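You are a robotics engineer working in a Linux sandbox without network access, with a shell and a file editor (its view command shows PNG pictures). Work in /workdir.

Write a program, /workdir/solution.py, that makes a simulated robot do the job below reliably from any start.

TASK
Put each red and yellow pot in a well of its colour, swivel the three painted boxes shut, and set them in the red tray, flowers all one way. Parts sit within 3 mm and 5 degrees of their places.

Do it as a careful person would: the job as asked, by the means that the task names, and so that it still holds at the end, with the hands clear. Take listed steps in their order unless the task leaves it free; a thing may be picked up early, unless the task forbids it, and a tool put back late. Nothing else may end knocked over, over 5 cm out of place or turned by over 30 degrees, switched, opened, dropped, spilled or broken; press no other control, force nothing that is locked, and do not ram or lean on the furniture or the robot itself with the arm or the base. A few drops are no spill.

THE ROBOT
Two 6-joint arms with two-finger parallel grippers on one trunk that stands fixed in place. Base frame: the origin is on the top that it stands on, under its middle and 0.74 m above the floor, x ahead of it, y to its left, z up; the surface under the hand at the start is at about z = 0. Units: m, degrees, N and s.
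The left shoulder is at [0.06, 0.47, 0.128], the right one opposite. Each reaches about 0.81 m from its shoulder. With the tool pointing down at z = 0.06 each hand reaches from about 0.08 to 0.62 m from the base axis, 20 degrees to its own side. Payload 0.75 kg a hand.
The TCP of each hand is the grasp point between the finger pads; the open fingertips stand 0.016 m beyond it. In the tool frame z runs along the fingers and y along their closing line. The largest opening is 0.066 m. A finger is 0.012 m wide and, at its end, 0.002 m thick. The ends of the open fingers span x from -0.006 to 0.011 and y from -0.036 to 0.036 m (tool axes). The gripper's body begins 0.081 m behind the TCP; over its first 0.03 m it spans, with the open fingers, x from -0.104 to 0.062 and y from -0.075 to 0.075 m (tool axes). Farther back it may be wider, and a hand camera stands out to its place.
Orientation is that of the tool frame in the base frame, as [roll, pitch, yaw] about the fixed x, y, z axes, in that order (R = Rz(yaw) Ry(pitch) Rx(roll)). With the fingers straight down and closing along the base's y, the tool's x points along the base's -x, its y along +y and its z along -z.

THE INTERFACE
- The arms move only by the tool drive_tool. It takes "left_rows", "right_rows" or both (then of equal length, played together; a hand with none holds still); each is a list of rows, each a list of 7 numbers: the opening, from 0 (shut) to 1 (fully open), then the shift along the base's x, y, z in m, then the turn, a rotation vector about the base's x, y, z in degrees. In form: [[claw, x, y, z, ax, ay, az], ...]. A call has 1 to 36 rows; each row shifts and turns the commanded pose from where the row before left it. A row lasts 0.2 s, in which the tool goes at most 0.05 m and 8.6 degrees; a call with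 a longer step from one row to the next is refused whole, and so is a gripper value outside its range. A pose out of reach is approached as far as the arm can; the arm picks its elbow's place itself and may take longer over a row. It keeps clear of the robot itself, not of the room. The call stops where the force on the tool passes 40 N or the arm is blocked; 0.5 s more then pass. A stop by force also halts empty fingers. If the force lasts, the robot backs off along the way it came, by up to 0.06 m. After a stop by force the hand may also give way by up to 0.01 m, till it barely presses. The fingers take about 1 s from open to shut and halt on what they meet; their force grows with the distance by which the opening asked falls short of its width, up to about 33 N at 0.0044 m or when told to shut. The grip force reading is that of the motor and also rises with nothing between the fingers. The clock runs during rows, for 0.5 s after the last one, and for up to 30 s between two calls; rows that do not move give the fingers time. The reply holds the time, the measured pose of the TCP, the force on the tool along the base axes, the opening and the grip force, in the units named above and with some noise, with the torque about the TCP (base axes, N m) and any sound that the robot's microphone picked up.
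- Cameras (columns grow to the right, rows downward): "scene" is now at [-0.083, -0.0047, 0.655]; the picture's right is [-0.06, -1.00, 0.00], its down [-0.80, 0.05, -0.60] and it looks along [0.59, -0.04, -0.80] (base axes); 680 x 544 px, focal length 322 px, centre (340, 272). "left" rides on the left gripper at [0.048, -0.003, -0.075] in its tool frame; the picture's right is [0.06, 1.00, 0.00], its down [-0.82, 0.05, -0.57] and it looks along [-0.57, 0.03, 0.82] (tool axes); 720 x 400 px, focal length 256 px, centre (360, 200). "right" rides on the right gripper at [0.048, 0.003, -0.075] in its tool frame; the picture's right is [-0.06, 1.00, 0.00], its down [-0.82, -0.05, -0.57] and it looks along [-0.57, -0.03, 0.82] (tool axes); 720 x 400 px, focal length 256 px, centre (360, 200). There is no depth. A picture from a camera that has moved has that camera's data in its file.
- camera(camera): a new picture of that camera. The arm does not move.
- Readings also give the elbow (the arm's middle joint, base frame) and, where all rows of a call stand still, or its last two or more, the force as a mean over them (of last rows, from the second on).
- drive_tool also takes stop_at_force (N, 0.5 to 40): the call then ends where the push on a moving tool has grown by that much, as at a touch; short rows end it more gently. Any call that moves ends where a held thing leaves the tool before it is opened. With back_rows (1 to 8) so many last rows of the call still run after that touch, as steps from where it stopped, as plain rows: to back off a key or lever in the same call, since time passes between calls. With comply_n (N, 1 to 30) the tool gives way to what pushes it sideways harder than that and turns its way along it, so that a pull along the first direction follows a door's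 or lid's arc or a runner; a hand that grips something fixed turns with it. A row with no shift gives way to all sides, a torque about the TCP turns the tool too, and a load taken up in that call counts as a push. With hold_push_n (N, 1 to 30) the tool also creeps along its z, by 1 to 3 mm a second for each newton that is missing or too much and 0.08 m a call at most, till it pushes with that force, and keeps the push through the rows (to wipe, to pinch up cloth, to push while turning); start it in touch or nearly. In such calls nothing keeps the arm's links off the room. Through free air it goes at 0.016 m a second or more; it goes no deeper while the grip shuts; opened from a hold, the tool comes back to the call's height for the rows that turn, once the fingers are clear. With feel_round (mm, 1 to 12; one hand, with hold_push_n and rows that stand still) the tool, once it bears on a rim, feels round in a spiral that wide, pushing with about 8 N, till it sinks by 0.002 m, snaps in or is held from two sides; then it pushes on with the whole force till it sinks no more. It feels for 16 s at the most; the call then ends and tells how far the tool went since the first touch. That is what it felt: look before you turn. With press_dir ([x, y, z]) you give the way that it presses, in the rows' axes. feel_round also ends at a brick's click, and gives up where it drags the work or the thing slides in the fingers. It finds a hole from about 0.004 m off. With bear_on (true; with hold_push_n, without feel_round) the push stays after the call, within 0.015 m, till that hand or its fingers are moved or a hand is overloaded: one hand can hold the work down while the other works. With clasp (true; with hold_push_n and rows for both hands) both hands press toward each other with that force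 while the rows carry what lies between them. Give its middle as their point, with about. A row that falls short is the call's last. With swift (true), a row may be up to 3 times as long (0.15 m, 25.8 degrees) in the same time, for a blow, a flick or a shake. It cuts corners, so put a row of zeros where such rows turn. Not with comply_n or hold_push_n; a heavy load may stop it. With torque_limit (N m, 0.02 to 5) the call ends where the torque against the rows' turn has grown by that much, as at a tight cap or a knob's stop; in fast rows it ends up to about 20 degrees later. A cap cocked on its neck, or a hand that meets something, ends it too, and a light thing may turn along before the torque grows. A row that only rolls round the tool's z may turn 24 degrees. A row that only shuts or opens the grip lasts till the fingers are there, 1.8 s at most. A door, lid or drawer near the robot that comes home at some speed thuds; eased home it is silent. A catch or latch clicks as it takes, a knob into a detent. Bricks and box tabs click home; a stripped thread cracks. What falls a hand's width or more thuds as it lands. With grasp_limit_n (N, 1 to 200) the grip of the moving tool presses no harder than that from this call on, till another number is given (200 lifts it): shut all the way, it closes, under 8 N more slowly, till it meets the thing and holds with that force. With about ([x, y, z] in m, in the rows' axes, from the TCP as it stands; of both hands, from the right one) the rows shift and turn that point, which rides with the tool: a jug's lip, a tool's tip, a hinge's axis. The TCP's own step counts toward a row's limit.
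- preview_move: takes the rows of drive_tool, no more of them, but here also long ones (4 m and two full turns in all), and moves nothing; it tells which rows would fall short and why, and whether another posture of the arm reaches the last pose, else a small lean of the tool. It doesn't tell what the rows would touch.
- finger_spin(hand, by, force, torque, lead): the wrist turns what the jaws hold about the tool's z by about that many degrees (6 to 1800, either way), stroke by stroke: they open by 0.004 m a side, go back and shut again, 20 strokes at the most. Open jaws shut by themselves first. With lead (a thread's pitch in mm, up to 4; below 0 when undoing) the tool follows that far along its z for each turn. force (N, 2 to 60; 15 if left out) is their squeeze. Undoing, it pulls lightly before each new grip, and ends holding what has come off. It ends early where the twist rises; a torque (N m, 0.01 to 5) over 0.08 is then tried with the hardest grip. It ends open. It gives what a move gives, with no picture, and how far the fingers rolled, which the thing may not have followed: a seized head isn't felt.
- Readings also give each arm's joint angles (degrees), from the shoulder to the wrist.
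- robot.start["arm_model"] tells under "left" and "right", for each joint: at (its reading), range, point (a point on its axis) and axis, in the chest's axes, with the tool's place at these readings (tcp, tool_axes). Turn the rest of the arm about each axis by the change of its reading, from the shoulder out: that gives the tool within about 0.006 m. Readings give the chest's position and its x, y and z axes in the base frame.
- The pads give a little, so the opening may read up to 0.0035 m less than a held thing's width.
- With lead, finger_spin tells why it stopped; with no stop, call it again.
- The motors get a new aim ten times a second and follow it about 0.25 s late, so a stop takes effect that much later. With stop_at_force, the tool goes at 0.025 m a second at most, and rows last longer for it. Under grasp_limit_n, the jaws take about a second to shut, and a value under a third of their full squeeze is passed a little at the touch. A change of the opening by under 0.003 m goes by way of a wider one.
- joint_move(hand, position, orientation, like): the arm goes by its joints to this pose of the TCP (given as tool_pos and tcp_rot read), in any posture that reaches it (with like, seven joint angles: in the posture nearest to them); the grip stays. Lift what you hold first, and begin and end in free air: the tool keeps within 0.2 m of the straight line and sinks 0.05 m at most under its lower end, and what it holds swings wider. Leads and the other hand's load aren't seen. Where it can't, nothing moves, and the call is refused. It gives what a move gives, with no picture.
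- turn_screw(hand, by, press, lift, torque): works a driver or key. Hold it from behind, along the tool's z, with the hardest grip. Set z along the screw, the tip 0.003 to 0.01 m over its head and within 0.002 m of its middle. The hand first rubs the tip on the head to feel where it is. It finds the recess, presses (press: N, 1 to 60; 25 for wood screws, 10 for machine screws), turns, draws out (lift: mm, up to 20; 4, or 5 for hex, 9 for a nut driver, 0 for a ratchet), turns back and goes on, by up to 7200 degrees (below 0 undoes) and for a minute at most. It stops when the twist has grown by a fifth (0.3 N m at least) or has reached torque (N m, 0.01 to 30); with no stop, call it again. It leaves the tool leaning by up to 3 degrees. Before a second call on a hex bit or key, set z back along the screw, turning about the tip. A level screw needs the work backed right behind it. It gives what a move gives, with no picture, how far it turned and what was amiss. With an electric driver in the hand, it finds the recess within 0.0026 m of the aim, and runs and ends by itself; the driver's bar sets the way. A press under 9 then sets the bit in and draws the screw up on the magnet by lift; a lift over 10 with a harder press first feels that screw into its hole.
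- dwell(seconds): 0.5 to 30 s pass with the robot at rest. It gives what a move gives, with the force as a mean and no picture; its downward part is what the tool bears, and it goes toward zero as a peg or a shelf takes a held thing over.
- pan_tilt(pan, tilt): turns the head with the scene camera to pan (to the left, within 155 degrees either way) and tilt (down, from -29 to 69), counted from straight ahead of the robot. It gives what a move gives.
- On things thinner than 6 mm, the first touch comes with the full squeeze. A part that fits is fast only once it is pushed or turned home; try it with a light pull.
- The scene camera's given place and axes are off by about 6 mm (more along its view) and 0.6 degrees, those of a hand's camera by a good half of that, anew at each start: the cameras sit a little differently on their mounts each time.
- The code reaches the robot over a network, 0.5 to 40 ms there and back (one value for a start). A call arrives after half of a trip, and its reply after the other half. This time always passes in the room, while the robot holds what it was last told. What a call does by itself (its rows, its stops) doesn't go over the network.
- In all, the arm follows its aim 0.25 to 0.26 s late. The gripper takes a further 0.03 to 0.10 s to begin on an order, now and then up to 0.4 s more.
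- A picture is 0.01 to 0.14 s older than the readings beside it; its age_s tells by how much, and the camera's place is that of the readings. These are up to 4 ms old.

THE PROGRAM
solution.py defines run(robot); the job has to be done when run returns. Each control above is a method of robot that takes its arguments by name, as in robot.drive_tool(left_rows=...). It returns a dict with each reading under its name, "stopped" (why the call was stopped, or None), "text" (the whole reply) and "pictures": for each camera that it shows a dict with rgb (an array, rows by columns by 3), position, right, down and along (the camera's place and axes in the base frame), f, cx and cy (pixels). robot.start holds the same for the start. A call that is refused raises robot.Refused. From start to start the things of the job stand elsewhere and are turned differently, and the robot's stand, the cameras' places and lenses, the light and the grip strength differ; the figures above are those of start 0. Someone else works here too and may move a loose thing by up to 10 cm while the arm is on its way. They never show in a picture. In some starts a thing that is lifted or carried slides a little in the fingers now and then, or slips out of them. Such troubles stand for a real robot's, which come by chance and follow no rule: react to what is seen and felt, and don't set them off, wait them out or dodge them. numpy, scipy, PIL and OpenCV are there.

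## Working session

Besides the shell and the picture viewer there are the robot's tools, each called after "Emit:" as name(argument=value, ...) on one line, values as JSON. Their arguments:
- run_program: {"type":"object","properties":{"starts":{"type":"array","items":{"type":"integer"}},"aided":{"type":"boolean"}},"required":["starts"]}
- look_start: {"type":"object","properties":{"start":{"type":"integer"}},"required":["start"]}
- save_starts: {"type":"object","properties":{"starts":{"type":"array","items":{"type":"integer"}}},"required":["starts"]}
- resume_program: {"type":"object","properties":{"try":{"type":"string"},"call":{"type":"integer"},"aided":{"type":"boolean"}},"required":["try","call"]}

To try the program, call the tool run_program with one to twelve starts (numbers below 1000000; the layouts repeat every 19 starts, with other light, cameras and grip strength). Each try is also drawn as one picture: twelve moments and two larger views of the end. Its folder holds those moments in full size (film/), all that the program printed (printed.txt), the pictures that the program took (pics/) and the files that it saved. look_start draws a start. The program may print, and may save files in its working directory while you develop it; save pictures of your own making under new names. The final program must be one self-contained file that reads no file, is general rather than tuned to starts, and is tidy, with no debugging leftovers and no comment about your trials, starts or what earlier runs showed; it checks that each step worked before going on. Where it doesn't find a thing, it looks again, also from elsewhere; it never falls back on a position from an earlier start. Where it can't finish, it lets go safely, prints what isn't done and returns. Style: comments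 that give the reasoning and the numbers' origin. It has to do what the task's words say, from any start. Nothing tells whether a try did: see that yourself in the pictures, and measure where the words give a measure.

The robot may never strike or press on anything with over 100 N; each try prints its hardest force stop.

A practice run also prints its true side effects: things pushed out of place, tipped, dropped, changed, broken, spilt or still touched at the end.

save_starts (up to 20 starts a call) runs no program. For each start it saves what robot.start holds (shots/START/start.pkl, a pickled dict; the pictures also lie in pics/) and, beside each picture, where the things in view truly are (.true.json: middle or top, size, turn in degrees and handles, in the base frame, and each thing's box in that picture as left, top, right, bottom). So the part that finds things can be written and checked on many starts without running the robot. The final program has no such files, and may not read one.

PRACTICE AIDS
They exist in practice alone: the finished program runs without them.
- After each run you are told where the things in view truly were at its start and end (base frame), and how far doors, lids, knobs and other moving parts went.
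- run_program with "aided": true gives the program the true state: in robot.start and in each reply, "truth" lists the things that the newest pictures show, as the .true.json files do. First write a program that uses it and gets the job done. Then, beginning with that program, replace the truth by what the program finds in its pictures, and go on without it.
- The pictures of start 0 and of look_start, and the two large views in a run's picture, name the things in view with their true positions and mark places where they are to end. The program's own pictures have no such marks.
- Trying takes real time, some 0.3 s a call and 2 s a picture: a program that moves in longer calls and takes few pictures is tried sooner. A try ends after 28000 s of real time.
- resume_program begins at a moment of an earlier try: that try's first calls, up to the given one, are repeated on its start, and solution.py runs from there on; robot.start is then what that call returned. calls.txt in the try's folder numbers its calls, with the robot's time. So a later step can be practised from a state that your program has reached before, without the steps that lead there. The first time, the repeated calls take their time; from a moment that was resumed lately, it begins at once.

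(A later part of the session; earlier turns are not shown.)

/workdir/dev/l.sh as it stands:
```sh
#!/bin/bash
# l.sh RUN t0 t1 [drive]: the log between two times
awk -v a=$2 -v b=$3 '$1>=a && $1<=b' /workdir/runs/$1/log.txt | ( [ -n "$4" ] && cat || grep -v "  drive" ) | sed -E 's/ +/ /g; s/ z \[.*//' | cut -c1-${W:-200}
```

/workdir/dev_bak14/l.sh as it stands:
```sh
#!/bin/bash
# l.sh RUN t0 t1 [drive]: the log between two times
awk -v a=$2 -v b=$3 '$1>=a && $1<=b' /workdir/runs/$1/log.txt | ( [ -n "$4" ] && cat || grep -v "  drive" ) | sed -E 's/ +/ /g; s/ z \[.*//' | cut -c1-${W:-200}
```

```bash
cd /workdir/dev; cat job.py; cat debug.py; cat head.py
```

```text
HEAD_POSES = [dict(pan=pan, tilt=tilt) for pan, tilt in ((0, 55), (12, 60), (-12, 60), (0, 48))]
PATIENCE = 24           # steps in a row without progress; the longest honest detour takes about ten


class Job(Hands):
    """Surveys the table, does the next step, and so on: pots first, then the lids, then the tray."""

    def survey(self):
        for arm in self.arms:
            self.park(arm)
        picture = self.robot.camera(camera="scene")["pictures"]["scene"]
        view = View(picture)
        self.table.survey(view)
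        dev_survey(view, self.table, picture)  # DEV

    def calibrate(self, arm):
        """Looks at the nearest box or the tray, with the wrist turned different ways, teach the arm's errors."""
        thing = min(self.table.boxes + [self.table.tray], key=lambda thing: abs(arm.polar(thing.at)[1] - 0.35))
        bearing, radius = arm.polar(thing.at)
        tip = thing.at + 0.075 * UP - max(radius - 0.53, 0.0) * rz(bearing)[:, 0]
        arm.claw = FULL_OPENING
        for twist in (-0.8, 0.8):
            pose = tip, attitude(bearing + twist)
            if self.planner.merits(arm, [pose], FULL_OPENING, self.table.blocks())[0] > 0:
                self.travel(arm, pose)
                self.first_sight(arm, thing)
        arm.calibrated = True
        log("error", np.degrees(arm.error[:6]), arm.error[6:9] * 1000, np.degrees(arm.error[9:]))  # DEV

    def hunt_step(self):
        table = self.table
        while any(table.missing(colour) > 0 for colour in WELL_X):
            spot = table.hiding_place()
            if spot is None:
                return None
            table.searched |= np.linalg.norm(CELLS - spot, axis=2) < 0.02
            look = self.planner.look_at(spot)
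            if look:
                return self.hunt, spot, *look
        return None

    def pot_step(self):
        table, planner = self.table, self.planner
        pots = [pot for pot in table.pots if table.wanted(pot.colour)]
        for pot in (pot for pot in pots if pot.quarters):
            move = best_of(planner.turn_up(arm, pot) for arm in self.arms)
            if move:
                return self.turn_up, move
            move = planner.aside(pot)
            if move:
                return self.carry_aside, move
        pots = [pot for pot in pots if not pot.quarters]
        grips = {(arm, pot): planner.grips(arm, pot) for arm in self.arms for pot in pots}
        empty = {colour: [box for box in table.boxes if not box.filled[colour]] for colour in WELL_X}

        def fills(arm, pot, grips):
            return best_of(planner.into_well(arm, pot, grips, box) for box in empty[pot.colour])

        # A box that leaves the fingers no room beside a pot is moved first, while it is still empty.
        for pot in pots:
            if max((merit for arm in self.arms for merit, _ in grips[arm, pot]), default=-1) < 0.1:
                box = min(table.boxes, key=lambda box: gap_to(box.blocks(), pot.at))
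                move = gap_to(box.blocks(), pot.at) < 0.045 and planner.aside(box)
                if move:
                    return self.carry_aside, move
        moves = []
        for (arm, pot), options in grips.items():
            move = fills(arm, pot, options)
            if move:
                # A pot that only this arm reaches goes first; that spares handing it over later.
                move.merit += 0.5 * (not all(grips[other, pot] for other in self.arms))
                moves.append(move)
        if moves:
            return self.fill, best_of(moves)
        for pot in sorted(pots, key=lambda pot: abs(pot.at[1])):
            move = planner.aside(pot, lambda arm, place: fills(arm, pot, [(1.0, POT_GRIPS[0])] if place is None else planner.grips(arm, place)))
            if move:
                return self.carry_aside, move
        for box in (box for boxes in empty.values() for box in boxes):
            move = pots and planner.aside(box)
            if move and move.target.apart(box) > 0.02:
                return self.carry_aside, move
        return None

    def lid_step(self):
        boxes = [box for box in self.table.boxes if not box.shut]
        pushes = [(push, box) for box in boxes for push in (self.planner.push(arm, box) for arm in self.arms) if push]
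        if pushes:
            push, box = max(pushes, key=lambda pair: pair[0][0])
            return self.shut, box, *push[1:]
        for box in boxes:
            move = self.planner.aside(box, lambda arm, place: place is None or self.planner.push(arm, place))
            if move:
                return self.carry_aside, move
        return None

    def tray_step(self):
        planner = self.planner
        look = any(box.pocket is not None and not box.confirmed for box in self.table.boxes) and planner.look_down(self.table.tray, 0.13)
        if look:
            return self.look_over, *look
        boxes = [box for box in self.table.boxes if not box.seated]
        boxes = [box for box in boxes if box.on_tray] or boxes          # one that lies on the tray is in the others' way
        move = best_of(planner.into_pocket(arm, box, planner.grips(arm, box)) for box in boxes for arm in self.arms)
        if move:
            return self.seat, move
        for box in boxes:
            move = planner.aside(box, lambda arm, place: place is None or planner.into_pocket(arm, place, planner.grips(arm, place)))
            if move:
                return self.carry_aside, move
        return None

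    def undone(self):
        table = self.table
        boxes = table.boxes + table.unseen
        counts = [(table.wanted(colour), COLOUR_NAME[colour] + " pot(s) not in a well") for colour in WELL_X]
        counts += [(3 - sum(box.shut for box in boxes), "lid(s) not shut"), (3 - sum(box.seated for box in table.boxes), "box(es) not in the tray")]
        return [item for item in counts if item[0]]

    def next_step(self):
        table = self.table
        if len(table.boxes) < 3 or table.tray is None:
            return None
        for arm in self.arms:
            if not arm.calibrated:
                return self.calibrate, arm
        for box in table.boxes:
            look = not box.checked and self.planner.look_down(box, 0.085)
            if look:
                return self.look_into, box, *look
        if any(table.wanted(colour) for colour in WELL_X):
            return self.hunt_step() or self.pot_step()
        if not all(box.shut for box in table.boxes):
            return self.lid_step()
        return self.tray_step()

    def recover(self, trouble):
        print("Setback:", trouble)
        log("TROUBLE", trouble, "" if isinstance(trouble, Trouble) else __import__("traceback").format_exc())  # DEV
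        if self.bound_for:
            arm = self.bound_for[0]
            arm.setbacks += 1
            self.planner.snags.append(self.bound_for)
            if self.origin and not arm.load:        # what it had taken may now lie anywhere near
                self.table.mishaps.append(arm.pose()[0] * [1, 1, 0])
                self.table.searched[:] = False
        for arm in self.arms:
            self.put_back(arm)
            if arm.setbacks >= 4:       # with no progress between them, a wrong fit may have spoilt its calibration
                arm.forget()

    def work(self):
        least, idle, looks = np.inf, 0, 0
        self.robot.pan_tilt(**HEAD_POSES[0])
        while idle < PATIENCE and looks < 2 * len(HEAD_POSES):
            idle, self.origin = idle + 1, None
            try:
                self.survey()
                left = sum(count for count, _ in self.undone())
                if left < least:
                    least, idle, looks = left, 0, 0
                    for arm in self.arms:
                        arm.setbacks = 0
                step = self.next_step()
                if step:
                    dev_step(step)  # DEV
                    step[0](*step[1:])
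                elif not left:
                    return
                else:       # something is not found, or no way to it: look again from elsewhere
                    looks += 1
                    self.table.searched[:] = False
                    self.robot.pan_tilt(**HEAD_POSES[looks % len(HEAD_POSES)])
                    log("LOOK ELSEWHERE", self.undone())  # DEV
            except Exception as trouble:    # whatever it was, the load is set down and the table looked at afresh
                self.recover(trouble)


def run(robot):
    dev_start(robot)  # DEV
    job = Job(robot)
    job.work()
    undone = ["%d %s" % item for item in job.undone()]
    print("Not done: " + "; ".join(undone) if undone else "Done.")
import os
np.set_printoptions(precision=1, suppress=True, linewidth=200)
DEV = dict(n=0, t=0.0, f=None, im=None, cpu=time.process_time())
def log(*a):
    if DEV['f'] is None: DEV['f'] = open('log.txt', 'w')
    print('%5.0f' % DEV['t'], *a, file=DEV['f'], flush=True)
def dev_start(robot):
    os.makedirs('d', exist_ok=True)
    for name in ('drive_tool', 'dwell'):
        def wrapped(f=getattr(robot, name), **k):
            r = f(**k); DEV['t'] = r['t']; return r
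        try: setattr(robot, name, wrapped)
        except Exception as e: print(e)
def dev_picture(arm, view, picture):
    DEV['n'] += 1; DEV['im'] = np.ascontiguousarray(picture['rgb'][..., ::-1]).copy(); DEV['name'] = 'd/%03d' % DEV['n']
    cv2.imwrite(DEV['name'] + '.jpg', DEV['im'])
    pickle.dump(dict(png=cv2.imencode('.png', picture['rgb'])[1], pic={k: v for k, v in picture.items() if k != 'rgb'}, place=view.place, axes=view.axes, side=arm.side, q=arm.q, error=arm.error, doubt=arm.doubt, opening=arm.opening, mount=arm.mount, optics=arm.optics,
                     hold=arm.hold if arm.load else None, load=arm.load and (arm.load.name, arm.load.lid)), open(DEV['name'] + '.pkl', 'wb'))
def dev_fit(name, view, edges, pose, fit, x):
    log('  fit #%d' % DEV['n'], name, 'share %.2f n %d' % (fit.share, fit.found), x)
    R, t, lid = pose(fit.x)
    for kind, pts, w, ol in edges(view, R, t, lid):
        for u in view.pixel((swivel(pts, lid) if ol else pts) @ R.T + t):
            if np.abs(u).max() < 2000 and view.labels(u) != HIDDEN: cv2.circle(DEV['im'], tuple(int(v) for v in np.rint(u * 16)), 14, (255, 0, 255) if 'hold' in name else (255, 128, 0), -1, cv2.LINE_AA, 4)
    cv2.putText(DEV['im'], '#%d t%.0f' % (DEV['n'], DEV['t']), (125, 14), 0, 0.5, (255, 255, 255)); cv2.imwrite(DEV['name'] + '.jpg', DEV['im'])
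def dev_survey(view, table, picture):
    DEV['n'] += 1; im = np.ascontiguousarray(picture['rgb'][..., ::-1]).copy()
    for z, c in ((0, (255, 0, 255)),):
        u = np.rint(view.project(CELLS[table.clear[z] == 0])).astype(int); u = u[(u[:, 0] >= 0) & (u[:, 0] < im.shape[1]) & (u[:, 1] >= 0) & (u[:, 1] < im.shape[0])]; im[u[:, 1], u[:, 0], 1] = 0
    for t in table.things() + table.doubtful:
        for s in t.solids():
            p = view.project(t.world(s)); cv2.polylines(im, [np.rint(p[hull(p)]).astype('i4')], True, (0, 0, 0) if t in table.doubtful else (255, 255, 0), 1)
    cv2.putText(im, '#%d t%.0f' % (DEV['n'], DEV['t']), (125, 180), 0, 0.5, (255, 0, 0)); cv2.imwrite('d/%03d.jpg' % DEV['n'], im)
    pickle.dump(dict(png=cv2.imencode('.png', picture['rgb'])[1], pic={k: v for k, v in picture.items() if k != 'rgb'}, side='scene',
        boxes=[(b.at, b.yaw, b.lid, dict(b.filled), b.shut, b.seated) for b in table.boxes]), open('d/%03d.pkl' % DEV['n'], 'wb'))
    log('SURVEY #%d cpu %.0f' % (DEV['n'], time.process_time() - DEV['cpu']), ' '.join('%s(%.0f,%.0f%s|%.2f %.2f)' % (t.name[0], *t.at[:2] * 1000, '' if t.round else ',%.0f' % np.degrees(t.yaw) + (',l%.0f%s%s%s%s' % (np.degrees(t.lid), 'R' * int(t.filled[RED]), 'Y' * int(t.filled[YELLOW]), 'S' * int(t.shut), 'T' * int(t.seated)) if t.name == 'box' else ''), getattr(t, 'rating', 0), getattr(t, 'share', 0)) for t in table.things()))
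def describe(step):
    m = step[1]
    if isinstance(m, Move): return '%s %s %s (%.0f,%.0f)->(%.0f,%.0f) merit %.2f grip x%.0f z%.0f yaw %.0f lean %.0f open %.0f' % (step[0].__name__, m.arm.side, m.thing.name, *m.thing.at[:2] * 1000, *m.target.at[:2] * 1000, m.merit, m.grip.point[0] * 1000, m.grip.point[2] * 1000, np.degrees(m.grip.yaw), np.degrees(m.grip.lean), m.grip.opening * 1000)
    return step[0].__name__ + ' ' + ' '.join(getattr(a, 'side', None) or (str(a.at[:2] * 1000) if hasattr(a, 'at') else str(np.round(a, 2)) if isinstance(a, (float, np.ndarray)) else '') for a in step[1:])
def dev_step(step): log('STEP', describe(step))
SABOTAGE = {}
DEV['rng'] = np.random.default_rng(sum(map(ord, os.getcwd())) * 7919)
def dev_sabotage(arm, rows):
    """open the jaws for a moment in the middle of a carry"""
    kind = arm.load and ('pot' if arm.load.round else 'box')
    if not kind or len(rows) < 12 or DEV['rng'].random() > SABOTAGE.get(kind, 0) or DEV.get('drops', 0) >= SABOTAGE.get('most', 3): return rows
    DEV['drops'] = DEV.get('drops', 0) + 1
    k = int(DEV['rng'].integers(2, len(rows) - 4)); rest = np.array(rows[k + 3:])
    log('SABOTAGE', kind, k, len(rows)); wide = min((arm.load.width + 0.012) / FULL_OPENING, 1.0)
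    p, R = arm.chain.forward(arm.aim)
    for r in rest[::-1]: p, R = p - r[1:4], turn(-np.radians(r[4:])) @ R
    arm.aim = arm.chain.inverse(p, R, arm.aim)
    return rows[:k] + [[wide] + r[1:] for r in rows[k:k + 3]] + [[wide] + [0.0] * 6] * 2 + [[0.0] * 7]
import numpy as np, cv2, pickle, time, copy
from scipy.spatial.transform import Rotation
from scipy.ndimage import map_coordinates
from scipy.optimize import least_squares
from scipy.linalg import block_diag
import itertools, functools
def unit(v):
    v = np.asarray(v, float)
    return v / np.linalg.norm(v)
def rotvec(R): return Rotation.from_matrix(R).as_rotvec()
def turn(w): return Rotation.from_rotvec(w).as_matrix()
def rz(a):
    c, s = np.cos(a), np.sin(a)
    return np.array([[c, -s, 0.0], [s, c, 0.0], [0.0, 0.0, 1.0]])
def wrap(a): return (a + np.pi) % (2 * np.pi) - np.pi
```

```bash
cd /workdir/dev; cat arm.py
```

```text
DOWN = np.diag([-1.0, 1.0, -1.0])       # the tool pointing down, its camera looking toward +x
UP = np.array([0.0, 0.0, 1.0])
FULL_OPENING = 0.066
HAND_LENGTH = 0.216                     # from the fingertips back to the wrist's centre, in the arm model
STRETCH = 0.606                         # from the shoulder to the wrist with the elbow straight, likewise

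# A joint stays put until its aim is this far away (friction over stiffness, from small test moves).
PLAY = np.radians([0.28, 0.52, 0.45, 0.12, 0.12, 0.22])
# Spread of the hand's height and tilts about the calibrated arm model, from looks all over the table.
SCATTER = np.diag([0.0007, 0.006, 0.006]) ** 2
# Far from where it was calibrated, the model may be off by some 4 mm more in height.
NEW_POSTURE = np.diag(0.004 ** 2 * (np.arange(12) == 8))


class Trouble(Exception):
    """A step did not work out; the caller lets go safely and looks at the table afresh."""


def attitude(yaw, lean=0.0):
    """Tool rotation: the camera looks toward yaw, and the fingers lean that way from the vertical."""
    return rz(yaw) @ turn([0.0, -lean, 0.0]) @ DOWN


def heading(R):
    return np.arctan2(-R[0, 1], R[1, 1])


def raised(pose, by):
    return pose[0] + by * UP, pose[1]


class Arm:
    """One arm. Its poses are (point between the fingertips, tool rotation), corrected by what the camera taught."""

    def __init__(self, robot, side):
        self.robot, self.side = robot, side
        self.sign = 1.0 if side == "left" else -1.0
        self.chain = Chain(robot.start["arm_model"][side], np.array(robot.start["chest position"]))
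        self.read(robot.start)
        self.claw = self.opening
        # The hand starts out commanded straight down, and hangs a little below that.
        p, R = self.chain.forward(self.q)
        self.aim = self.chain.inverse(p + 0.004 * UP, attitude(heading(R)) if R[2, 2] < -0.998 else R, self.q)
        self.sag = self.aim - self.q
        self.forget()
        view = View(robot.start["pictures"][side])
        self.optics = view.axes @ R
        self.mount = locate_mount(view, R.T @ (view.place - p), self.optics, self.opening)[0]
        self.load, self.hold = None, None       # the thing held, and its (R, t) from the fingertips in the tool's axes
        self.parked = False

    def forget(self):
        """Start afresh with what the hand's camera is to teach."""
        self.calibrated, self.setbacks = False, 0
        # Unknown errors of the readings: six joint zeros, then a shift and a turn in the tool's frame.
        # The task gives their effect: some millimetres and 2 to 6 degrees at the fingertips.
        self.error = np.zeros(12)
        self.doubt = np.diag(np.r_[np.radians([0.6, 0.6, 0.6, 2.5, 2.5, 3.0]), [0.002] * 3, [0.007] * 3] ** 2)
        # The arm's base turn and shift against the scene camera's map, which is itself off by 6 mm and 0.6 degrees.
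        self.shift, self.map_doubt = np.zeros(3), np.diag([0.025, 0.008, 0.008]) ** 2

    def read(self, reply):
        """The tool's pose is read more finely than the joints, so they are worked out from it."""
        rough = np.radians(np.array(reply[self.side + "_joint angles"])[[0, 1, 3, 4, 5, 6]])
        R = Rotation.from_euler("xyz", reply[self.side + "_tcp_rot"], degrees=True).as_matrix()
        q = self.chain.inverse(np.array(reply[self.side + "_tool_pos"]), R, rough)
        self.q = rough if q is None else q
        self.opening = reply[self.side + "_opening"]

    def pose(self):
        p, R = self.chain.forward(self.q + self.error[:6])
        return p + R @ (TIP + self.error[6:9]) + self.shift, R @ turn(self.error[9:])

    def solve(self, pose, near=None):
        """Joint readings for a pose, or None if it lies beyond the joints' ranges."""
        R = pose[1] @ turn(-self.error[9:])
        if near is None:
            bearing = self.polar(pose[0])[0]
            near = np.array([-self.sign * bearing, 0.3, 1.5, 0.0, 1.3, self.sign * wrap(heading(R) - bearing)])
        q = self.chain.inverse(pose[0] - self.shift - R @ (TIP + self.error[6:9]), R, near + self.error[:6])
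        if q is None:
            return None
        q = q - self.error[:6]
        margin = np.radians([3, 3, 7, 3, 3, 3])         # a nearly straight elbow cannot be steered finely
        inside = ((q > self.chain.range[:, 0] + margin) & (q < self.chain.range[:, 1] - margin)).all()
        return q if inside and q[4] > 0.2 else None     # a straight wrist would have to flip over

    def angles(self, poses):
        """Joint readings along a way that starts where the arm is, or None."""
        angles = [self.q]
        for pose in poses:
            angles.append(self.solve(pose, angles[-1]))
            if angles[-1] is None:
                return None
        return angles[1:]

    def polar(self, point):
        d = point[..., :2] - self.chain.shoulder[:2]
        return np.arctan2(d[..., 1], d[..., 0]), np.linalg.norm(d, axis=-1)

    def stretch(self, tips, turns):
        return np.linalg.norm(tips - self.shift - HAND_LENGTH * turns[..., 2] - self.chain.shoulder, axis=-1)

    def line(self, a, b, pace, bow=(0.0, 0.0)):
        """Poses from a to b, one for each row, easing in and out. The way runs round the shoulder (its middle
        shifted in bearing and radius by bow), and the wrist turns the way that its range allows."""
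        ends = []
        for p, R in (a, b):
            bearing, radius = self.polar(p)
            yaw = bearing + wrap(heading(R) - bearing)
            ends.append(np.r_[bearing, radius, p[2], yaw, rotvec(rz(-yaw) @ R @ DOWN)])
        change = ends[1] - ends[0]
        span = np.abs(change[:3]) + np.pi * np.abs(np.r_[bow, 0.0])
        length = np.linalg.norm(span * [max(ends[0][1], ends[1][1]), 1.0, 1.0])
        count = int(np.ceil(1.3 * max(length / pace, np.linalg.norm(change[3:]) / 0.135, 0.01)))
        even, poses = np.arange(1, count + 1) / count, []
        for s in even - 0.28 * np.sin(2 * np.pi * even) / (2 * np.pi):
            bearing, radius, z, yaw, *tilt = ends[0] + s * change
            bearing, radius = (bearing, radius) + np.sin(np.pi * s) * np.array(bow)
            flat = self.chain.shoulder[:2] + radius * np.array([np.cos(bearing), np.sin(bearing)])
            poses.append((np.r_[flat, z], rz(yaw) @ turn(tilt) @ DOWN))
        return poses

    def rows(self, aims):
        """drive_tool rows that lead the joints' aim through these angles; a row allows 0.05 m and 8.6 degrees."""
        rows, (p, R) = [], self.chain.forward(self.aim)
        for aim in aims:
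            p2, R2 = self.chain.forward(aim)
            shift, spin = p2 - p, np.degrees(rotvec(R2 @ R.T))
            parts = int(max(np.linalg.norm(shift) / 0.049, np.linalg.norm(spin) / 8.5)) + 1
            rows += [[float(v) for v in np.r_[min(self.claw / FULL_OPENING, 1.0), shift / parts, spin / parts]]] * parts
            p, R = p2, R2
        self.aim = aims[-1]
        return rows

    def send(self, rows):
        self.parked = False
        rows = dev_sabotage(self, rows)  # DEV
        for first in range(0, len(rows), 36):
            reply = self.robot.drive_tool(**{self.side + "_rows": rows[first:first + 36]})
            self.read(reply)
            stop = reply["stopped"] or ("out of reach" if "out of reach" in reply["text"] else None)
            if stop:
                self.aim = self.q + self.sag        # the command ended somewhere unknown, close to where the arm is
                log("STOP", self.side, reply["text"][:400].replace("\n", " | "), self.opening)  # DEV
            if self.load and (stop or self.opening < 0.02):
                self.read(self.robot.dwell(seconds=1.0))        # time for empty fingers to shut
                if not self.holding():
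                    load, self.load = self.load, None
                    raise Trouble("the %s slipped out of the %s hand" % (load.name, self.side))
            if stop:
                raise Trouble("the %s arm was stopped: %s" % (self.side, stop))

    def holding(self):
        """The pads give by up to 3.5 mm; a wider reading means that the thing sits askew."""
        return -0.006 < self.opening - self.load.width < 0.003

    def jaws(self, opening):
        self.claw = opening
        self.send(self.rows([self.aim]))

    def drive(self, poses, free=True):
        """Go through the poses. Every joint's aim leads by its play, and is centred again at the end,
        so that the arm does not creep. A free move also shows how far the joints sag."""
        angles, aims, last, lead = self.angles(poses), [], self.q, np.zeros(6)
        if angles is None:
            raise Trouble("the %s arm cannot reach a pose" % self.side)
        for q in angles:
            moved = np.abs(q - last) > np.radians(0.04)
            lead = np.where(moved, PLAY * np.sign(q - last), lead)
            last = np.where(moved, q, last)
            aims.append(last + self.sag + lead)
        far = np.abs(last - self.q).max() > 0.2
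        self.send(self.rows(aims + [aims[-1], last + self.sag]))
        log("  drive %d" % len(poses), (self.pose()[0] - poses[-1][0]) * 1000, np.degrees(last - self.q), "sag", np.degrees(self.sag))  # DEV
        if free:
            # After a long way the miss is mostly a change of sag; after a short one it is mostly chance.
            self.sag = self.sag + (0.8 if far else 0.35) * np.clip(last - self.q, -0.03, 0.03)

    def go(self, pose, pace=0.02, free=True):
        self.drive(self.line(self.pose(), pose, pace), free)

    def trim(self, pose, tolerance):
        """Bring the fingertips within the tolerance of a pose close by. The big joints jump by 2 mm
        once they move at all, so the last millimetres are made by tilting the wrist."""
        for _ in range(4):
            tip, R = self.pose()
            miss, twist = pose[0] - tip, wrap(heading(pose[1]) - heading(R))
            miss[:2] += self.slope()[:2] * miss[2]       # as it will be after a dip to that height
            tilt = np.linalg.norm(rotvec(rz(twist) @ R @ pose[1].T))
            if abs(miss[2]) > 0.0022 or np.linalg.norm(miss[:2]) > 0.0035 or tilt > 0.025:
                self.go(pose, 0.008)
            elif max(np.linalg.norm(miss[:2]), abs(twist) * BOX_HALF[0]) > tolerance:
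                lever = HAND_LENGTH * R[:, 2]
                swing = np.cross(lever, miss * [1, 1, 0]) / HAND_LENGTH ** 2
                self.drive([(tip + np.cross(swing, lever), rz(twist) @ turn(swing) @ R)])
            else:
                break

    def slope(self):
        """The fingertips' way per metre of descent if the shoulder alone moves."""
        way = np.cross(self.chain.jacobian(self.q + self.error[:6])[3:, 1], self.pose()[0] - self.chain.shoulder)
        return way / -way[2]

    def dip(self, z):
        """Down to this height by the shoulder alone. A straight line strays by 2 mm, as the joints break loose
        one after another; the arc of one joint cannot stray."""
        step = (z - self.pose()[0][2]) / self.chain.jacobian(self.q + self.error[:6])[2, 1]
        aims = np.tile(self.aim, (6, 1))
        aims[:, 1] = self.q[1] + self.sag[1] + np.sign(step) * PLAY[1] + step * np.array([0.2, 0.4, 0.6, 0.8, 1.0, 1.0])
        before = self.q  # DEV
        self.send(self.rows(aims))
        log("dip", np.degrees(self.q - before), "%.1f" % np.degrees(step))  # DEV

    def points(self):
        """The outside of the hand and of what it holds, from the fingertips in the tool's axes."""
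        points = hand_points(max(self.opening, self.claw))
        if self.load:
            points = np.vstack([points, self.load.skin() @ self.hold[0].T + self.hold[1]])
        return points

    def see(self):
        """A picture with the fingers and their load blanked out. It also shows how the load sits."""
        tip, R = self.pose()
        picture = self.robot.camera(camera=self.side)["pictures"][self.side]
        view = View(picture, tip + R @ (self.mount - TIP), self.optics @ R.T)
        dev_picture(self, view, picture)  # DEV
        for side in (-1, 1):
            view.hide(view.pixel((finger_outline(self.opening, side) - self.mount) @ self.optics.T), 4)
        if self.load:
            self.follow_load(view)
            for solid in self.load.solids():
                pixels = view.pixel((solid @ self.hold[0].T + self.hold[1] + TIP - self.mount) @ self.optics.T)
                view.hide(pixels[hull(pixels)], 3)
        return view

    def follow_load(self, view):
        """A held thing can slide along the pads and pivot between them, but hardly move otherwise."""
        def held(x):
            return turn(x[3:6]) @ self.hold[0], turn(x[3:6]) @ self.hold[1] + x[:3]

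        def pose(x):
            R, t = held(x)
            return self.optics @ R, self.optics @ (t + TIP - self.mount), x[6]

        guess = np.r_[np.zeros(6), self.load.lid]
        spread = np.diag([0.004, 0.0008, 0.004, 0.06 if self.load.round else 0.012, 0.12, 0.01, 0.02]) ** 2
        fit = max((Fit(view, self.load.edges, pose, guess, spread, reaches) for reaches in ((6, 4, 2.5, 2), (24, 16, 10, 6, 4, 2.5, 2))),
                  key=lambda fit: fit.merit)
        dev_fit("hold " + self.load.name, view, self.load.edges, pose, fit, fit.x * [1000, 1000, 1000, 57.3, 57.3, 57.3, 57.3])  # DEV
        if fit.share > 0.4:
            self.hold, self.load.lid = held(fit.x), fit.x[6]

    def measure(self, view, guesses, level, least=15):
        """The thing as this picture shows it near the best of the guesses, or None. If it stands level, its size
        and slant in the picture also tell the hand's true height and tilt, which refines the arm's errors.
        So many edge points must fit at the least."""
        tip, R = self.pose()
        effect = np.c_[self.chain.jacobian(self.q + self.error[:6]), block_diag(R, R)][2:5]

        def pose(x, z):
            correction = turn([x[5], x[6], 0.0])
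            axes = view.axes @ correction.T
            place = tip + x[4] * UP + correction @ (view.place - tip)
            return axes @ rz(x[2]), axes @ (np.r_[x[:2], z] - place), x[3]

        def attempt(thing, doubt):
            expected = effect @ doubt @ effect.T + SCATTER if level else np.diag([0.008, 0.12, 0.12]) ** 2
            spread = block_diag(np.diag([0.008, 0.008, thing.yaw_spread, 0.06]) ** 2, expected)
            fit = Fit(view, thing.edges, functools.partial(pose, z=thing.at[2]), np.r_[thing.at[:2], thing.yaw, thing.lid, 0, 0, 0],
                      spread, (12, 8, 5, 3, 2))
            # What is less likely has to fit clearly better.
            return fit.merit - thing.handicap - 0.12 * fit.sought * (doubt is not self.doubt), fit, thing, doubt, expected

        attempts = [attempt(thing, self.doubt) for thing in guesses]
        if level and max(fit.share for _, fit, *_ in attempts[:2]) < 0.88:
            attempts += [attempt(thing, self.doubt + NEW_POSTURE) for thing in guesses]
        _, fit, thing, doubt, expected = max(attempts, key=lambda entry: entry[0])
        dev_fit(thing.name + "-Q" * getattr(thing, "quarters", 0) + "-L" * (doubt is not self.doubt), view, thing.edges, functools.partial(pose, z=thing.at[2]), fit, np.r_[fit.x * [1000, 1000, 57.3, 57.3, 1000, 57.3, 57.3], fit.sigma[:3] * [1000, 1000, 57.3]])  # DEV
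        if fit.share < thing.least_share or fit.found < least:
            return None
        # A large correction needs a very good fit.
        if level and not thing.round and fit.found >= 25 and fit.share > 0.65 + 20 * abs(fit.x[4]):
            gain = doubt @ effect.T @ np.linalg.inv(expected)
            self.error = self.error + gain @ fit.x[4:]
            self.doubt = doubt - gain @ (expected - fit.covariance[4:, 4:]) @ gain.T
            self.relocate(view)
        turned, at, lid = fit.pose
        seen = thing.moved(view.place + view.axes.T @ at, heading(view.axes.T @ turned), lid)
        seen.turn, seen.share = view.axes.T @ turned, fit.share
        return seen

    def relocate(self, view):
        tip, R = self.pose()
        view.place, view.axes = tip + R @ (self.mount - TIP), self.optics @ R.T

    def register(self, view, seen, known):
        """Draw the arm's idea of the table toward the scene camera's, by a thing that both have seen,
        so that obstacles are where the map has them. Returns the thing seen, in the new terms."""
        effect = np.c_[np.cross(self.chain.axes[0], seen.at - self.chain.shoulder)[:2], np.eye(2)]
        self.map_doubt = self.map_doubt + np.diag([0.0, 0.002, 0.002]) ** 2     # the two maps differ in scale too
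        expected, miss = effect @ self.map_doubt @ effect.T + np.eye(2) * 0.0025 ** 2, (known.at - seen.at)[:2]
        if miss @ np.linalg.solve(expected, miss) > 3.5 ** 2:                    # it has been moved meanwhile
            return seen
        gain = self.map_doubt @ effect.T @ np.linalg.inv(expected)
        change, place, axes = gain @ miss, view.place, view.axes
        self.error[0] += change[0]
        self.shift[:2] += change[1:]
        self.map_doubt = self.map_doubt - gain @ effect @ self.map_doubt
        self.relocate(view)
        swing = view.axes.T @ axes
        seen.at, seen.turn = view.place + swing @ (seen.at - place), swing @ seen.turn
        seen.yaw = heading(seen.turn)
        return seen
```

```bash
cd /workdir/dev; cat table.py things.py
```

```text
def robot_blocks():
    """The head's pole with its foot, and each arm's turret with its plate, as the cameras show them."""
    def post(x, y, radius, top):
        return np.array([x, y, 0.0]), 0.0, np.zeros(2), radius, top

    return [post(0, 0, 0.052, 0.06), post(0, 0, 0.035, 1.0)] + [
        post(0.06, y, radius, top) for y in (-0.47, 0.47) for radius, top in ((0.115, 0.016), (0.1, 0.19))]


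class Table:
    """Where the things of the job stand, and how much room the others leave, as the scene camera last saw it."""

    def __init__(self):
        self.boxes, self.pots, self.tray = [], [], None
        self.unseen = []            # boxes that are known but were not found this time
        self.doubtful = []          # blobs that may be partly hidden pots
        self.spotted = []           # pots that a hand's camera found and the scene camera may not see
        self.toppled = []           # pots that a hand's camera found not to stand upright
        self.mishaps = []           # places where a load was lost or put down in an unknown way
        self.strangers = None       # the doubtful blobs of the first survey
        self.searched = np.zeros(CELLS.shape[:2], bool)     # cells that a hand's camera has searched for pots
        self.clear = np.ones((1, len(MAP_X), len(MAP_Y)), np.float32)

    def things(self):
        return self.boxes + self.pots + ([self.tray] if self.tray else [])

    def wanted(self, colour):
        return 3 - sum(box.filled[colour] for box in self.boxes + self.unseen)

    def note(self, pot, seen):
        """Keep in mind how a close look showed a pot to lie; None if it has been taken away."""
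        self.toppled = [other for other in self.toppled if other.apart(pot) > 0.02]
        if seen and seen.quarters:
            self.toppled.append(seen.moved(pot.at))

    def guises(self, thing):
        """Other ways in which a pot may lie at its place. The lamp's nut and beads could pass for toppled pots,
        so these count only near a mishap, and not where something has stood from the start."""
        if not (thing.round and any(np.linalg.norm(place - thing.at) < 0.25 for place in self.mishaps)
                and all(thing.apart(other) > 0.03 for other in self.strangers)):
            return []
        return [Pot(thing.at, thing.colour, quarters) for quarters in (0, 2)] + [
            Pot(thing.at, thing.colour, 1, yaw) for yaw in np.radians(np.arange(0, 360, 22.5))]

    def survey(self, view):
        backdrop = find_backdrop(view)
        self.allowed = (distance_to(backdrop) > 0.012) & (gap_to(robot_blocks(), CELLS) > 0.005)
        self.survey_boxes(view, self.survey_tray(view))
        if self.tray:
            self.tray.hide_in(view, 1)
        self.survey_pots(view)
        if self.strangers is None:
            self.strangers = self.doubtful
        self.unswept = ~swept(view)
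        for thing in self.things():
            thing.hide_in(view, 3)
        self.map_clutter(view, backdrop)

    def survey_tray(self, view):
        """Finds the tray, and returns the boxes that were left in its pockets and whose lids still show there."""
        before, self.tray = self.tray, find_tray(view, self.allowed)
        if not (before and self.tray):
            return []
        self.tray.yaw = wrap(self.tray.yaw + np.pi * (np.cos(self.tray.yaw - before.yaw) < 0))
        lid = np.vstack([along(rectangle(BOX_HALF - inset, LID_TOP), 0.008)[0] for inset in (0.004, 0.010)])
        stayed = []
        for box in self.boxes:
            there = box.following(before, self.tray)
            if box.pocket is not None and box.shut and among(view.labels(view.project(there.world(lid))), PALE).mean() > 0.7:
                stayed.append(box)
                box.at, box.yaw = there.at, there.yaw
        return stayed

    def survey_boxes(self, view, stayed):
        for box in stayed:
            box.hide_in(view, 1)
        known, count = [box for box in self.boxes + self.unseen if box not in stayed], 3 - len(stayed)
        found = find_boxes(view, self.allowed, {round(max(box.lid, 0.0) * 5) / 5 for box in known} or {LID_OPEN}, count) if count else []
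        if len(found) < count or any(box.rating < 0.82 for box in found):
            found = find_boxes(view, self.allowed, np.radians([0, 12, 25, 40, 55, 70, 85, 100, 115, 130]), count)
        # What close looks have shown of a box goes over to the one found that has changed least from it.
        slots = known + [None] * (count - len(known))
        order = min(itertools.permutations(slots), key=lambda order: sum(
            0.2 if old is None else box.apart(old) + 0.05 * abs(box.lid - old.lid) for box, old in zip(found, order)))
        for box, old in zip(found, order):
            if old:
                box.filled, box.checked, box.shut = old.filled, old.checked, old.shut and box.lid < 0.15
                if box.shut:
                    box.lid = 0.0
            box.hide_in(view, 1)
            self.relate(box)
        self.boxes, self.unseen = stayed + found, [old for old in order[len(found):] if old]

    def relate(self, box):
        """Whether a box is in a pocket, which then places it better than the picture does, or lies on the tray otherwise."""
        if self.tray:
            box.on_tray = gap_to(self.tray.blocks(), box.world(prism(BOX_HALF, 0.0, 0.0))).min() < -0.008
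            for index in range(3):
                if np.linalg.norm((self.tray.pocket(index) - box.at)[:2]) < 0.012 and abs(np.sin(box.yaw - self.tray.yaw)) < 0.15:
                    box.pocket, box.at = index, self.tray.pocket(index)
                    box.yaw = wrap(self.tray.yaw + np.pi * (np.cos(box.yaw - self.tray.yaw) < 0))
        if box.on_tray and box.pocket is None:
            box.at[2] = TRAY_TOP - 0.004

    def survey_pots(self, view):
        self.pots, self.doubtful = [], []
        self.spotted = [pot for pot in self.spotted
                        if (view.labels(view.project(pot.world(ring(0.008, POT_H / 2, 8)))) == TABLE).mean() < 0.7]
        for colour in WELL_X:
            blobs = find_pots(view, self.allowed, colour)
            # The brass nut is the nearest look-alike: its rating stays under 0.9, and under 1.55 with its share added.
            sure = [pot for pot in blobs if pot.rating > (0.75 if pot.rating + pot.share > 1.64 else 0.95)]
            sure += [pot for pot in self.spotted if pot.colour == colour and all(pot.apart(other) > 0.025 for other in sure)]
            self.pots += [next((other.moved(pot.at) for other in self.toppled if pot.apart(other) < 0.02), pot) for pot in sure]
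            self.doubtful += [pot for pot in blobs if all(pot.apart(other) > 0.025 for other in sure)]

    def missing(self, colour):
        return self.wanted(colour) - sum(pot.colour == colour for pot in self.pots)

    def hiding_place(self):
        """The likeliest place that is left for a missing pot, or None: a blob of its colour or a patch of table that
        no camera has seen, best by a box or by a mishap."""
        bodies = [block for thing in self.things() for block in thing.blocks()[:1]] + robot_blocks()
        hidden = self.unswept & self.allowed & (gap_to(bodies, CELLS) > 0.013) & (self.clear[0] > 0.008)
        size = cv2.blur((hidden & ~self.searched).astype(np.float32), (7, 7))
        for blob in self.doubtful:
            if self.missing(blob.colour) > 0:
                hidden[cell_of(blob.at)], size[cell_of(blob.at)] = True, 1.0 + blob.rating
        reach = np.minimum(*(np.linalg.norm(CELLS - [0.06, y, 0.0], axis=2) for y in (-0.47, 0.47)))
        away = gap_to([block for box in self.boxes for block in box.blocks()] + [Pot(place, RED).blocks()[0] for place in self.mishaps], CELLS)
        merit = np.where(hidden & ~self.searched & (size > 0.08) & (reach < 0.66) & (CELLS[..., 0] > 0.0),
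                         size - 15 * np.maximum(away, 0), -np.inf)
        return CELLS[np.unravel_index(merit.argmax(), merit.shape)] if merit.max() > -np.inf else None

    def map_clutter(self, view, backdrop):
        """For each layer, the distance to whatever else hides the table. Such a thing may stand as tall as the
        picture allows, except that the leaflets lean back. Dark pixels are the robot itself or shadows."""
        def strange(z):
            return among(view.labels(view.project(CELLS + z * UP)), (OTHER, WOOD, RED, YELLOW, WHITE))

        cloth = np.argwhere(view.labels(view.project(CELLS)) == TABLE)[:, ::-1].astype(np.int32)
        on_table = cv2.fillConvexPoly(np.zeros(backdrop.shape, np.uint8), cv2.convexHull(cloth), 1) > 0
        solid = strange(0.0) & on_table & ~backdrop & (CELLS[..., 0] > 0.0) & (gap_to(robot_blocks(), CELLS) > 0.02)
        solid = cv2.morphologyEx(solid.astype(np.uint8), cv2.MORPH_OPEN, np.ones((3, 3), np.uint8)) > 0
        behind_foot = np.cumsum(backdrop, 0) * CELL
        layers = []
        for z in np.arange(0, 0.3, LEVEL):
            solid &= strange(z)
            layers.append(distance_to(solid | (backdrop & (behind_foot > LEAFLET_LEAN * z))))
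        self.clear = np.minimum(np.array(layers + [np.ones_like(layers[0])]), 1.0)

    def blocks(self, without=()):
        return robot_blocks() + [block for thing in self.things() if thing not in without for block in thing.blocks()]

    def room(self, points, blocks):
        """Distance of each point from the nearest obstacle."""
        layer = np.clip(points[..., 2] / LEVEL, 0, len(self.clear) - 1).astype(int)
        return np.minimum(self.clear[(layer,) + cell_of(points)], gap_to(blocks, points))
class Thing:
    """A part of the job: the middle of its foot, its turn about the vertical and, for a box, its lid's angle."""
    round, on_tray = False, False
    yaw_spread, handicap = 0.1, 0       # for edge fits: how well its yaw is guessed, and how many edge points it must be ahead

    def __init__(self, at, yaw=0.0, lid=0.0):
        self.at, self.yaw, self.lid = np.array(at, float), yaw, lid

    def world(self, points):
        return points @ rz(self.yaw).T + self.at

    def local(self, points):
        return (points - self.at) @ rz(self.yaw)

    def moved(self, at, yaw=None, lid=None):
        other = copy.copy(self)
        Thing.__init__(other, at, self.yaw if yaw is None else yaw, self.lid if lid is None else lid)
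        return other

    def following(self, before, after):
        """This thing as it would stand if it went along with another, from before to after."""
        return self.moved(after.world(before.local(self.at)), self.yaw + after.yaw - before.yaw)

    def apart(self, other):
        return np.linalg.norm(self.at[:2] - other.at[:2])

    def facing(self, view):
        return self

    def hide_in(self, view, margin):
        for solid in self.solids():
            seen = (self.world(solid) - view.place) @ view.axes.T
            if seen[:, 2].min() > 0.02:
                pixels = view.pixel(seen)
                view.hide(pixels[hull(pixels)], margin)


class Box(Thing):
    name, width, least_share = "box", 2 * BOX_HALF[1], 0.5

    def __init__(self, at, yaw=0.0, lid=0.0):
        super().__init__(at, yaw, lid)
        self.filled = {RED: False, YELLOW: False}       # these three are set only by a close look
        self.checked = True                             # false while it is unknown what its wells hold
        self.shut = False
        self.seated = False
        self.confirmed = False                          # seen seated since a hand was last among the pockets
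        self.pocket = None                              # the pocket that it is in or over
        self.on_tray = False

    def probes(self, gap):
        return box_probes(self.lid, gap)

    def edges(self, view, R, t, lid):
        return box_edges(view, R, t, lid, self.pocket is not None)

    def solids(self):
        return [BODY, swivel(LID, self.lid)]

    def skin(self):
        """Points round its underside."""
        return np.vstack([along(rectangle(BOX_HALF, 0.0), 0.016)[0], rectangle(BOX_HALF, 0.0),
                          swivel(np.vstack([along(rectangle(BOX_HALF, BOX_TOP), 0.016)[0], rectangle(BOX_HALF, BOX_TOP)]), self.lid)])

    def blocks(self):
        """What the hands must keep clear of: (middle, yaw, half sizes, rounding, top)."""
        return [(self.at, self.yaw, BOX_HALF, 0.0, self.at[2] + BOX_TOP),
                (self.world(swivel(np.zeros(3), self.lid)), self.yaw + self.lid, BOX_HALF, 0.0, self.at[2] + LID_TOP)]

    def facing(self, view):
        """A shut box has the same outline both ways round; the flower tells which is right."""
        petals = ring(0.008, 0.0, 16) + FLOWER
        if self.lid < 0.15 and view.redness(self.world(petals * [-1, 1, 1])) > view.redness(self.world(petals)) + 0.05:
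            return self.moved(self.at, wrap(self.yaw + np.pi))
        return self

    def well(self, colour, z):
        return self.world(np.array([WELL_X[colour], 0.0, z]))


class Tray(Thing):
    name, least_share = "tray", 0.45
    taken = ()                          # the pockets that hold a box

    def probes(self, gap):
        return tray_probes(gap, self.taken)

    def edges(self, view, R, t, lid):
        return tray_edges(view, R, t)

    def solids(self):
        return [TRAY]

    def blocks(self):
        return [(self.at, self.yaw, TRAY_HALF, 0.0, TRAY_TOP)]

    def walls(self):
        """Its rim and dividers, for a hand that reaches into a pocket."""
        end, side = (TRAY_HALF[0] - POCKET_HALF[0]) / 2, (POCKET_Y[2] - 2 * POCKET_HALF[1]) / 2
        walls = [((s * (TRAY_HALF[0] - end), 0.0), (end, TRAY_HALF[1])) for s in (-1, 1)]
        walls += [((0.0, s * POCKET_Y[2] / 2), (TRAY_HALF[0], side)) for s in (-3, -1, 1, 3)]
        return [(self.world(np.r_[middle, 0.0]), self.yaw, np.array(half), 0.0, TRAY_TOP) for middle, half in walls]

    def pocket(self, index):
        return self.world(np.array([0.0, POCKET_Y[index], POCKET_FLOOR]))


class Pot(Thing):
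    """A pot that has been dropped may lie on its side (one quarter turn from upright, its mouth toward its yaw)
    or stand on its head (two)."""
    round, width, least_share = True, 2 * POT_R, 0.55

    def __init__(self, at, colour, quarters=0, yaw=0.0, in_well=False):
        super().__init__(at, yaw)
        self.colour, self.quarters, self.in_well, self.name = colour, quarters, in_well, COLOUR_NAME[colour] + " pot"
        self.middle = np.array([0.0, 0.0, POT_R if quarters == 1 else POT_H / 2])
        self.yaw_spread, self.handicap = (0.1, 6) if quarters == 1 else (1e-4, 0)

    def posed(self, points):
        return (points - [0.0, 0.0, POT_H / 2]) @ turn([0.0, self.quarters * np.pi / 2, 0.0]).T + self.middle

    def probes(self, gap):
        return pot_probes(self.colour)

    def edges(self, view, R, t, lid):
        return pot_edges(view, R, t, self)

    def solids(self):
        return [self.posed(POT)]

    def skin(self):
        return ring(POT_R, 0.0, 10)

    def blocks(self):
        return [(self.at, 0.0, np.zeros(2), POT_R, self.at[2] + 2 * self.middle[2])]
```

```bash
cd /workdir/dev; ./l.sh 020_start219 40 62 d; echo; ./l.sh 020_start249 362 381 d; echo; ./l.sh 020_start45 152 173 d
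```

```text
 45 drive 11 [-2.3 -5.2 -0.4] [ 0.3 0.8 -1.1 -0.2 0.1 0.3] sag [-0.2 -0.7 0.8 0.1 -1.1 -0.1]
 45 fit #8 yellow pot share 1.00 n 70 [ 233.6 -227.4 -0.1 0. -0.6 -0.1 0.1 0.4 0.4 0. ]
 45 offset [6.5 1.7 0.7] 0.0
 47 drive 4 [-1.5 0.2 1.8] [-0.2 0.2 0.2 -0.2 -0.6 0. ] sag [ 0. -0. -0.1 -0. -1. 0.1]
 47 fit #9 yellow pot share 0.99 n 69 [ 229.2 -228.9 -0.1 0. -0.5 0. 0. 0.1 0.2 0. ]
 48 drive 2 [1.6 2.3 0.2] [-0. -0.3 0.5 0. -0. 0. ] sag [-0. 0. -0. -0.1 -1.2 0.2]
 48 fit #10 yellow pot share 0.93 n 65 [ 229.4 -228.7 -0.1 0. 0.5 0.1 -0.1 0.1 0.1 0. ]
 49 drive 1 [ 0.9 0.8 -0.1] [-0. -0. -0. 0.2 0.3 -0. ] sag [-0. -0.1 0.1 -0.1 -1.2 0.2]
 50 gripped yellow pot 0.0312 [1.4 0.4 0.7] [1.4 0. 5.7]
 50 travel right [ 486.9 -310.9 64.5] yaw 17 room 0.016
 55 drive 18 [-0.1 -0.4 -5.1] [ 0. -0.7 0.2 -0. -0.1 0.1] sag [-0. -0.1 0.1 -0. -1.1 0.1]
 55 fit #11 hold yellow pot share 0.74 n 40 [ 0.4 0. 0.4 -1. 0.7 0. 0. ]
 55 fit #11 box share 1.00 n 145 [ 458.3 -306.1 165.7 130.7 0.2 -0. -0.2 0.1 0.2 0.1]
 55 offset [-5. -0.1 -0. ] -1.0
 57 drive 3 [-1.5 -1.2 -1.6] [ 0.1 0. -0.4 -0.1 0.1 0.1] sag [ 0. -0.7 0.3 -0. -1.2 0.2]
 57 fit #12 hold yellow pot share 0.62 n 33 [ 10.1 -0.2 -14.1 7.8 13.2 -0. 0. ]
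 57 fit #12 box share 0.99 n 106 [ 461.1 -305.6 165.9 130.3 -0.3 0.4 -0.1 0.1 0.1 0.2]
 59 drive 3 [ 0.9 -0.4 0.8] [ 0.1 0.1 0. 0. 0.1 -0.1] sag [ 0.1 -0.6 0.1 -0.1 -1.1 0.3]
 60 drive 3 [1.4 0.6 9.1] [ 0. 1.1 0.1 -0.2 -0.2 0.3] sag [ 0.1 -0.6 0.1 -0. -1. 0.2]
 60 lowered [1.4 0.6 8.1]
 60 TROUBLE the yellow pot did not enter its well 
 60 travel right [ 236.8 -215.7 19.9] yaw 61 room 0.016
 60 SABOTAGE pot 15 21

 364 drive 10 [-3.1 0.6 0.5] [-0.2 0.5 -0.5 -0. -0.1 0.4] sag [ 0.4 -0.2 0.6 -0.2 -1.1 0.1]
 364 fit #63 red pot share 0.96 n 67 [348.2 311.3 -0. 0. 0.7 0. -0. 0.4 0.4 0. ]
 364 offset [ 5.8 -1. -0.7] 0.0
 366 drive 4 [-1.1 1. -1. ] [-0. -0.1 -0.1 0.2 -0.2 -0.4] sag [ 0.3 0.1 0.2 -0.2 -1.2 0.4]
 366 fit #64 red pot share 1.00 n 70 [344.9 312.1 -0. 0. -0. 0. 0. 0.2 0.1 0. ]
 368 drive 2 [-1.6 0.5 1. ] [-0. 0.2 -0.1 -0. -0.3 -0.1] sag [ 0.2 0.1 0.2 -0.1 -1.2 0.3]
 368 fit #65 red pot share 0.97 n 68 [344.9 311.9 -0. 0. -0.7 0.1 0.1 0.2 0.1 0. ]
 369 gripped red pot 0.0312 [-1.7 0.2 0.2] [-1.7 0. 5.2]
 369 travel left [477.3 290.9 64.1] yaw 32 room 0.016
 373 drive 13 [-1.4 0.2 -4.3] [-0.1 -0.3 -0.4 0.1 0.3 -0.1] sag [ 0.2 0.2 0.1 -0.1 -1.3 0.3]
 373 fit #66 hold red pot share 0.66 n 35 [ 0.3 0.3 -0.4 -0.8 -0.9 -0. 0. ]
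 373 fit #66 box share 0.97 n 192 [ 487.7 305.9 -133.6 130.4 -0.3 0. 0.4 0.2 0.2 0.2]
 373 offset [-6.4 -2.7 0.3] -1.0
 375 drive 3 [-1.2 -2.4 -0.6] [-0.3 -0. -0.1 -0. 0.2 -0.4] sag [ 0.2 -0. -0.2 -0.1 -1.1 0.2]
 375 fit #67 hold red pot share 0.58 n 31 [ 12.2 -0. -13.3 7.1 15.9 -0. 0. ]
 375 fit #67 box share 0.98 n 167 [ 491.7 307.3 -133.7 130.6 0.2 0. 0.3 0.1 0.1 0.1]
 377 drive 4 [ 0.1 -4.2 -0.4] [-0.3 -0.2 0.3 -0.4 0.2 0.4] sag [ 0. -0. -0.3 -0.1 -1. 0.1]
 378 drive 1 [-0.6 -0.4 -0.4] [-0.2 -0.1 -0. 0.4 -0.1 -0.3] sag [-0.2 -0.2 -0. -0.4 -0.9 0.3]
 379 drive 3 [ 2.6 -1.2 9.8] [-0.1 0.9 0.4 0.3 -0.5 -0. ] sag [-0.3 -0.2 -0.1 -0.3 -0.9 0.2]
 379 lowered [ 2.6 -1.2 8.8]
 379 TROUBLE the red pot did not enter its well 
 379 travel left [356.6 304.7 20.2] yaw -29 room 0.016

 157 drive 13 [-2.5 -1.3 -3.5] [ 0. -0.2 -0.4 -0.1 -0.1 0.1] sag [ 0. -0.2 -0.1 0. -0.7 0.1]
 157 fit #28 yellow pot share 1.00 n 70 [ 440.3 -188.2 -0.1 0. -0.5 -0.1 0. 0.3 0.3 0. ]
 157 offset [-1.3 -0.1 0.5] 0.0
 159 drive 4 [-0.5 -1. -1.2] [ 0.1 0.1 -0.4 -0.1 0.3 0.1] sag [ 0. -0.4 -0.4 -0.1 -0.8 0.2]
 159 fit #29 yellow pot share 0.99 n 69 [ 440.9 -188.2 -0.1 0. -0.3 -0. -0. 0.2 0.1 0. ]
 160 drive 2 [ 0.6 0. -1. ] [ 0. -0.2 0.1 0. 0. 0. ] sag [ 0. -0.4 -0.5 -0.1 -0.7 0.2]
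 160 fit #30 yellow pot share 0.91 n 64 [ 440.9 -187.7 -0.1 0. -0.2 0. -0. 0.1 0.1 0. ]
 162 gripped yellow pot 0.0315 [ 0.3 0.7 -1.1] [0.3 0. 3.9]
 162 travel right [ 316.1 -243.4 62.7] yaw 19 room 0.016
 164 drive 9 [3.4 1.1 0.6] [ 0.1 -0.2 0.4 0.2 0.3 0. ] sag [ 0.1 -0.4 -0.4 -0.1 -0.7 0.2]
 164 fit #31 hold yellow pot share 0.70 n 37 [ 1. 0. -0.3 0.1 0.2 -0. 0. ]
 164 fit #31 box share 0.96 n 131 [ 340.2 -241.5 2.7 129.9 0.3 0.1 -0.3 0.1 0.3 0.1]
 164 offset [ 1.6 0.6 -0.2] -1.0
 166 drive 3 [-2.1 -2. 1.3] [ 0. 0.5 -0.3 -0. -0.4 0.1] sag [ 0.1 -0.6 -0.2 0.1 -0.4 0.3]
 166 fit #32 hold yellow pot share 0.65 n 35 [ 9.4 1. -11.8 3.5 13.1 0. 0. ]
 166 fit #32 box share 0.97 n 113 [ 339.9 -241.2 2.8 130. -0.1 0. -0. 0.1 0.1 0.1]
 168 drive 3 [-1.2 -0.4 1.6] [ 0.1 0.3 0. -0.6 -0.5 0.5] sag [ 0.2 -0.4 -0.3 0.1 -0.6 0.3]
 169 drive 1 [ 0.3 -0.2 -0. ] [-0.1 -0. 0. 0.3 -0. -0.4] sag [ 0.3 -0.2 -0.2 -0.4 -1. 0.7]
 171 drive 3 [ 3.5 3.1 11.4] [ 0. 1.6 0.3 -0.1 -0.2 0.3] sag [ 0.2 -0.2 -0.2 -0.3 -1. 0.6]
 171 lowered [ 3.5 3.1 10.4]
 171 TROUBLE the yellow pot did not enter its well 
 171 travel right [ 452.9 -182.3 19.3] yaw 30 room 0.016
```

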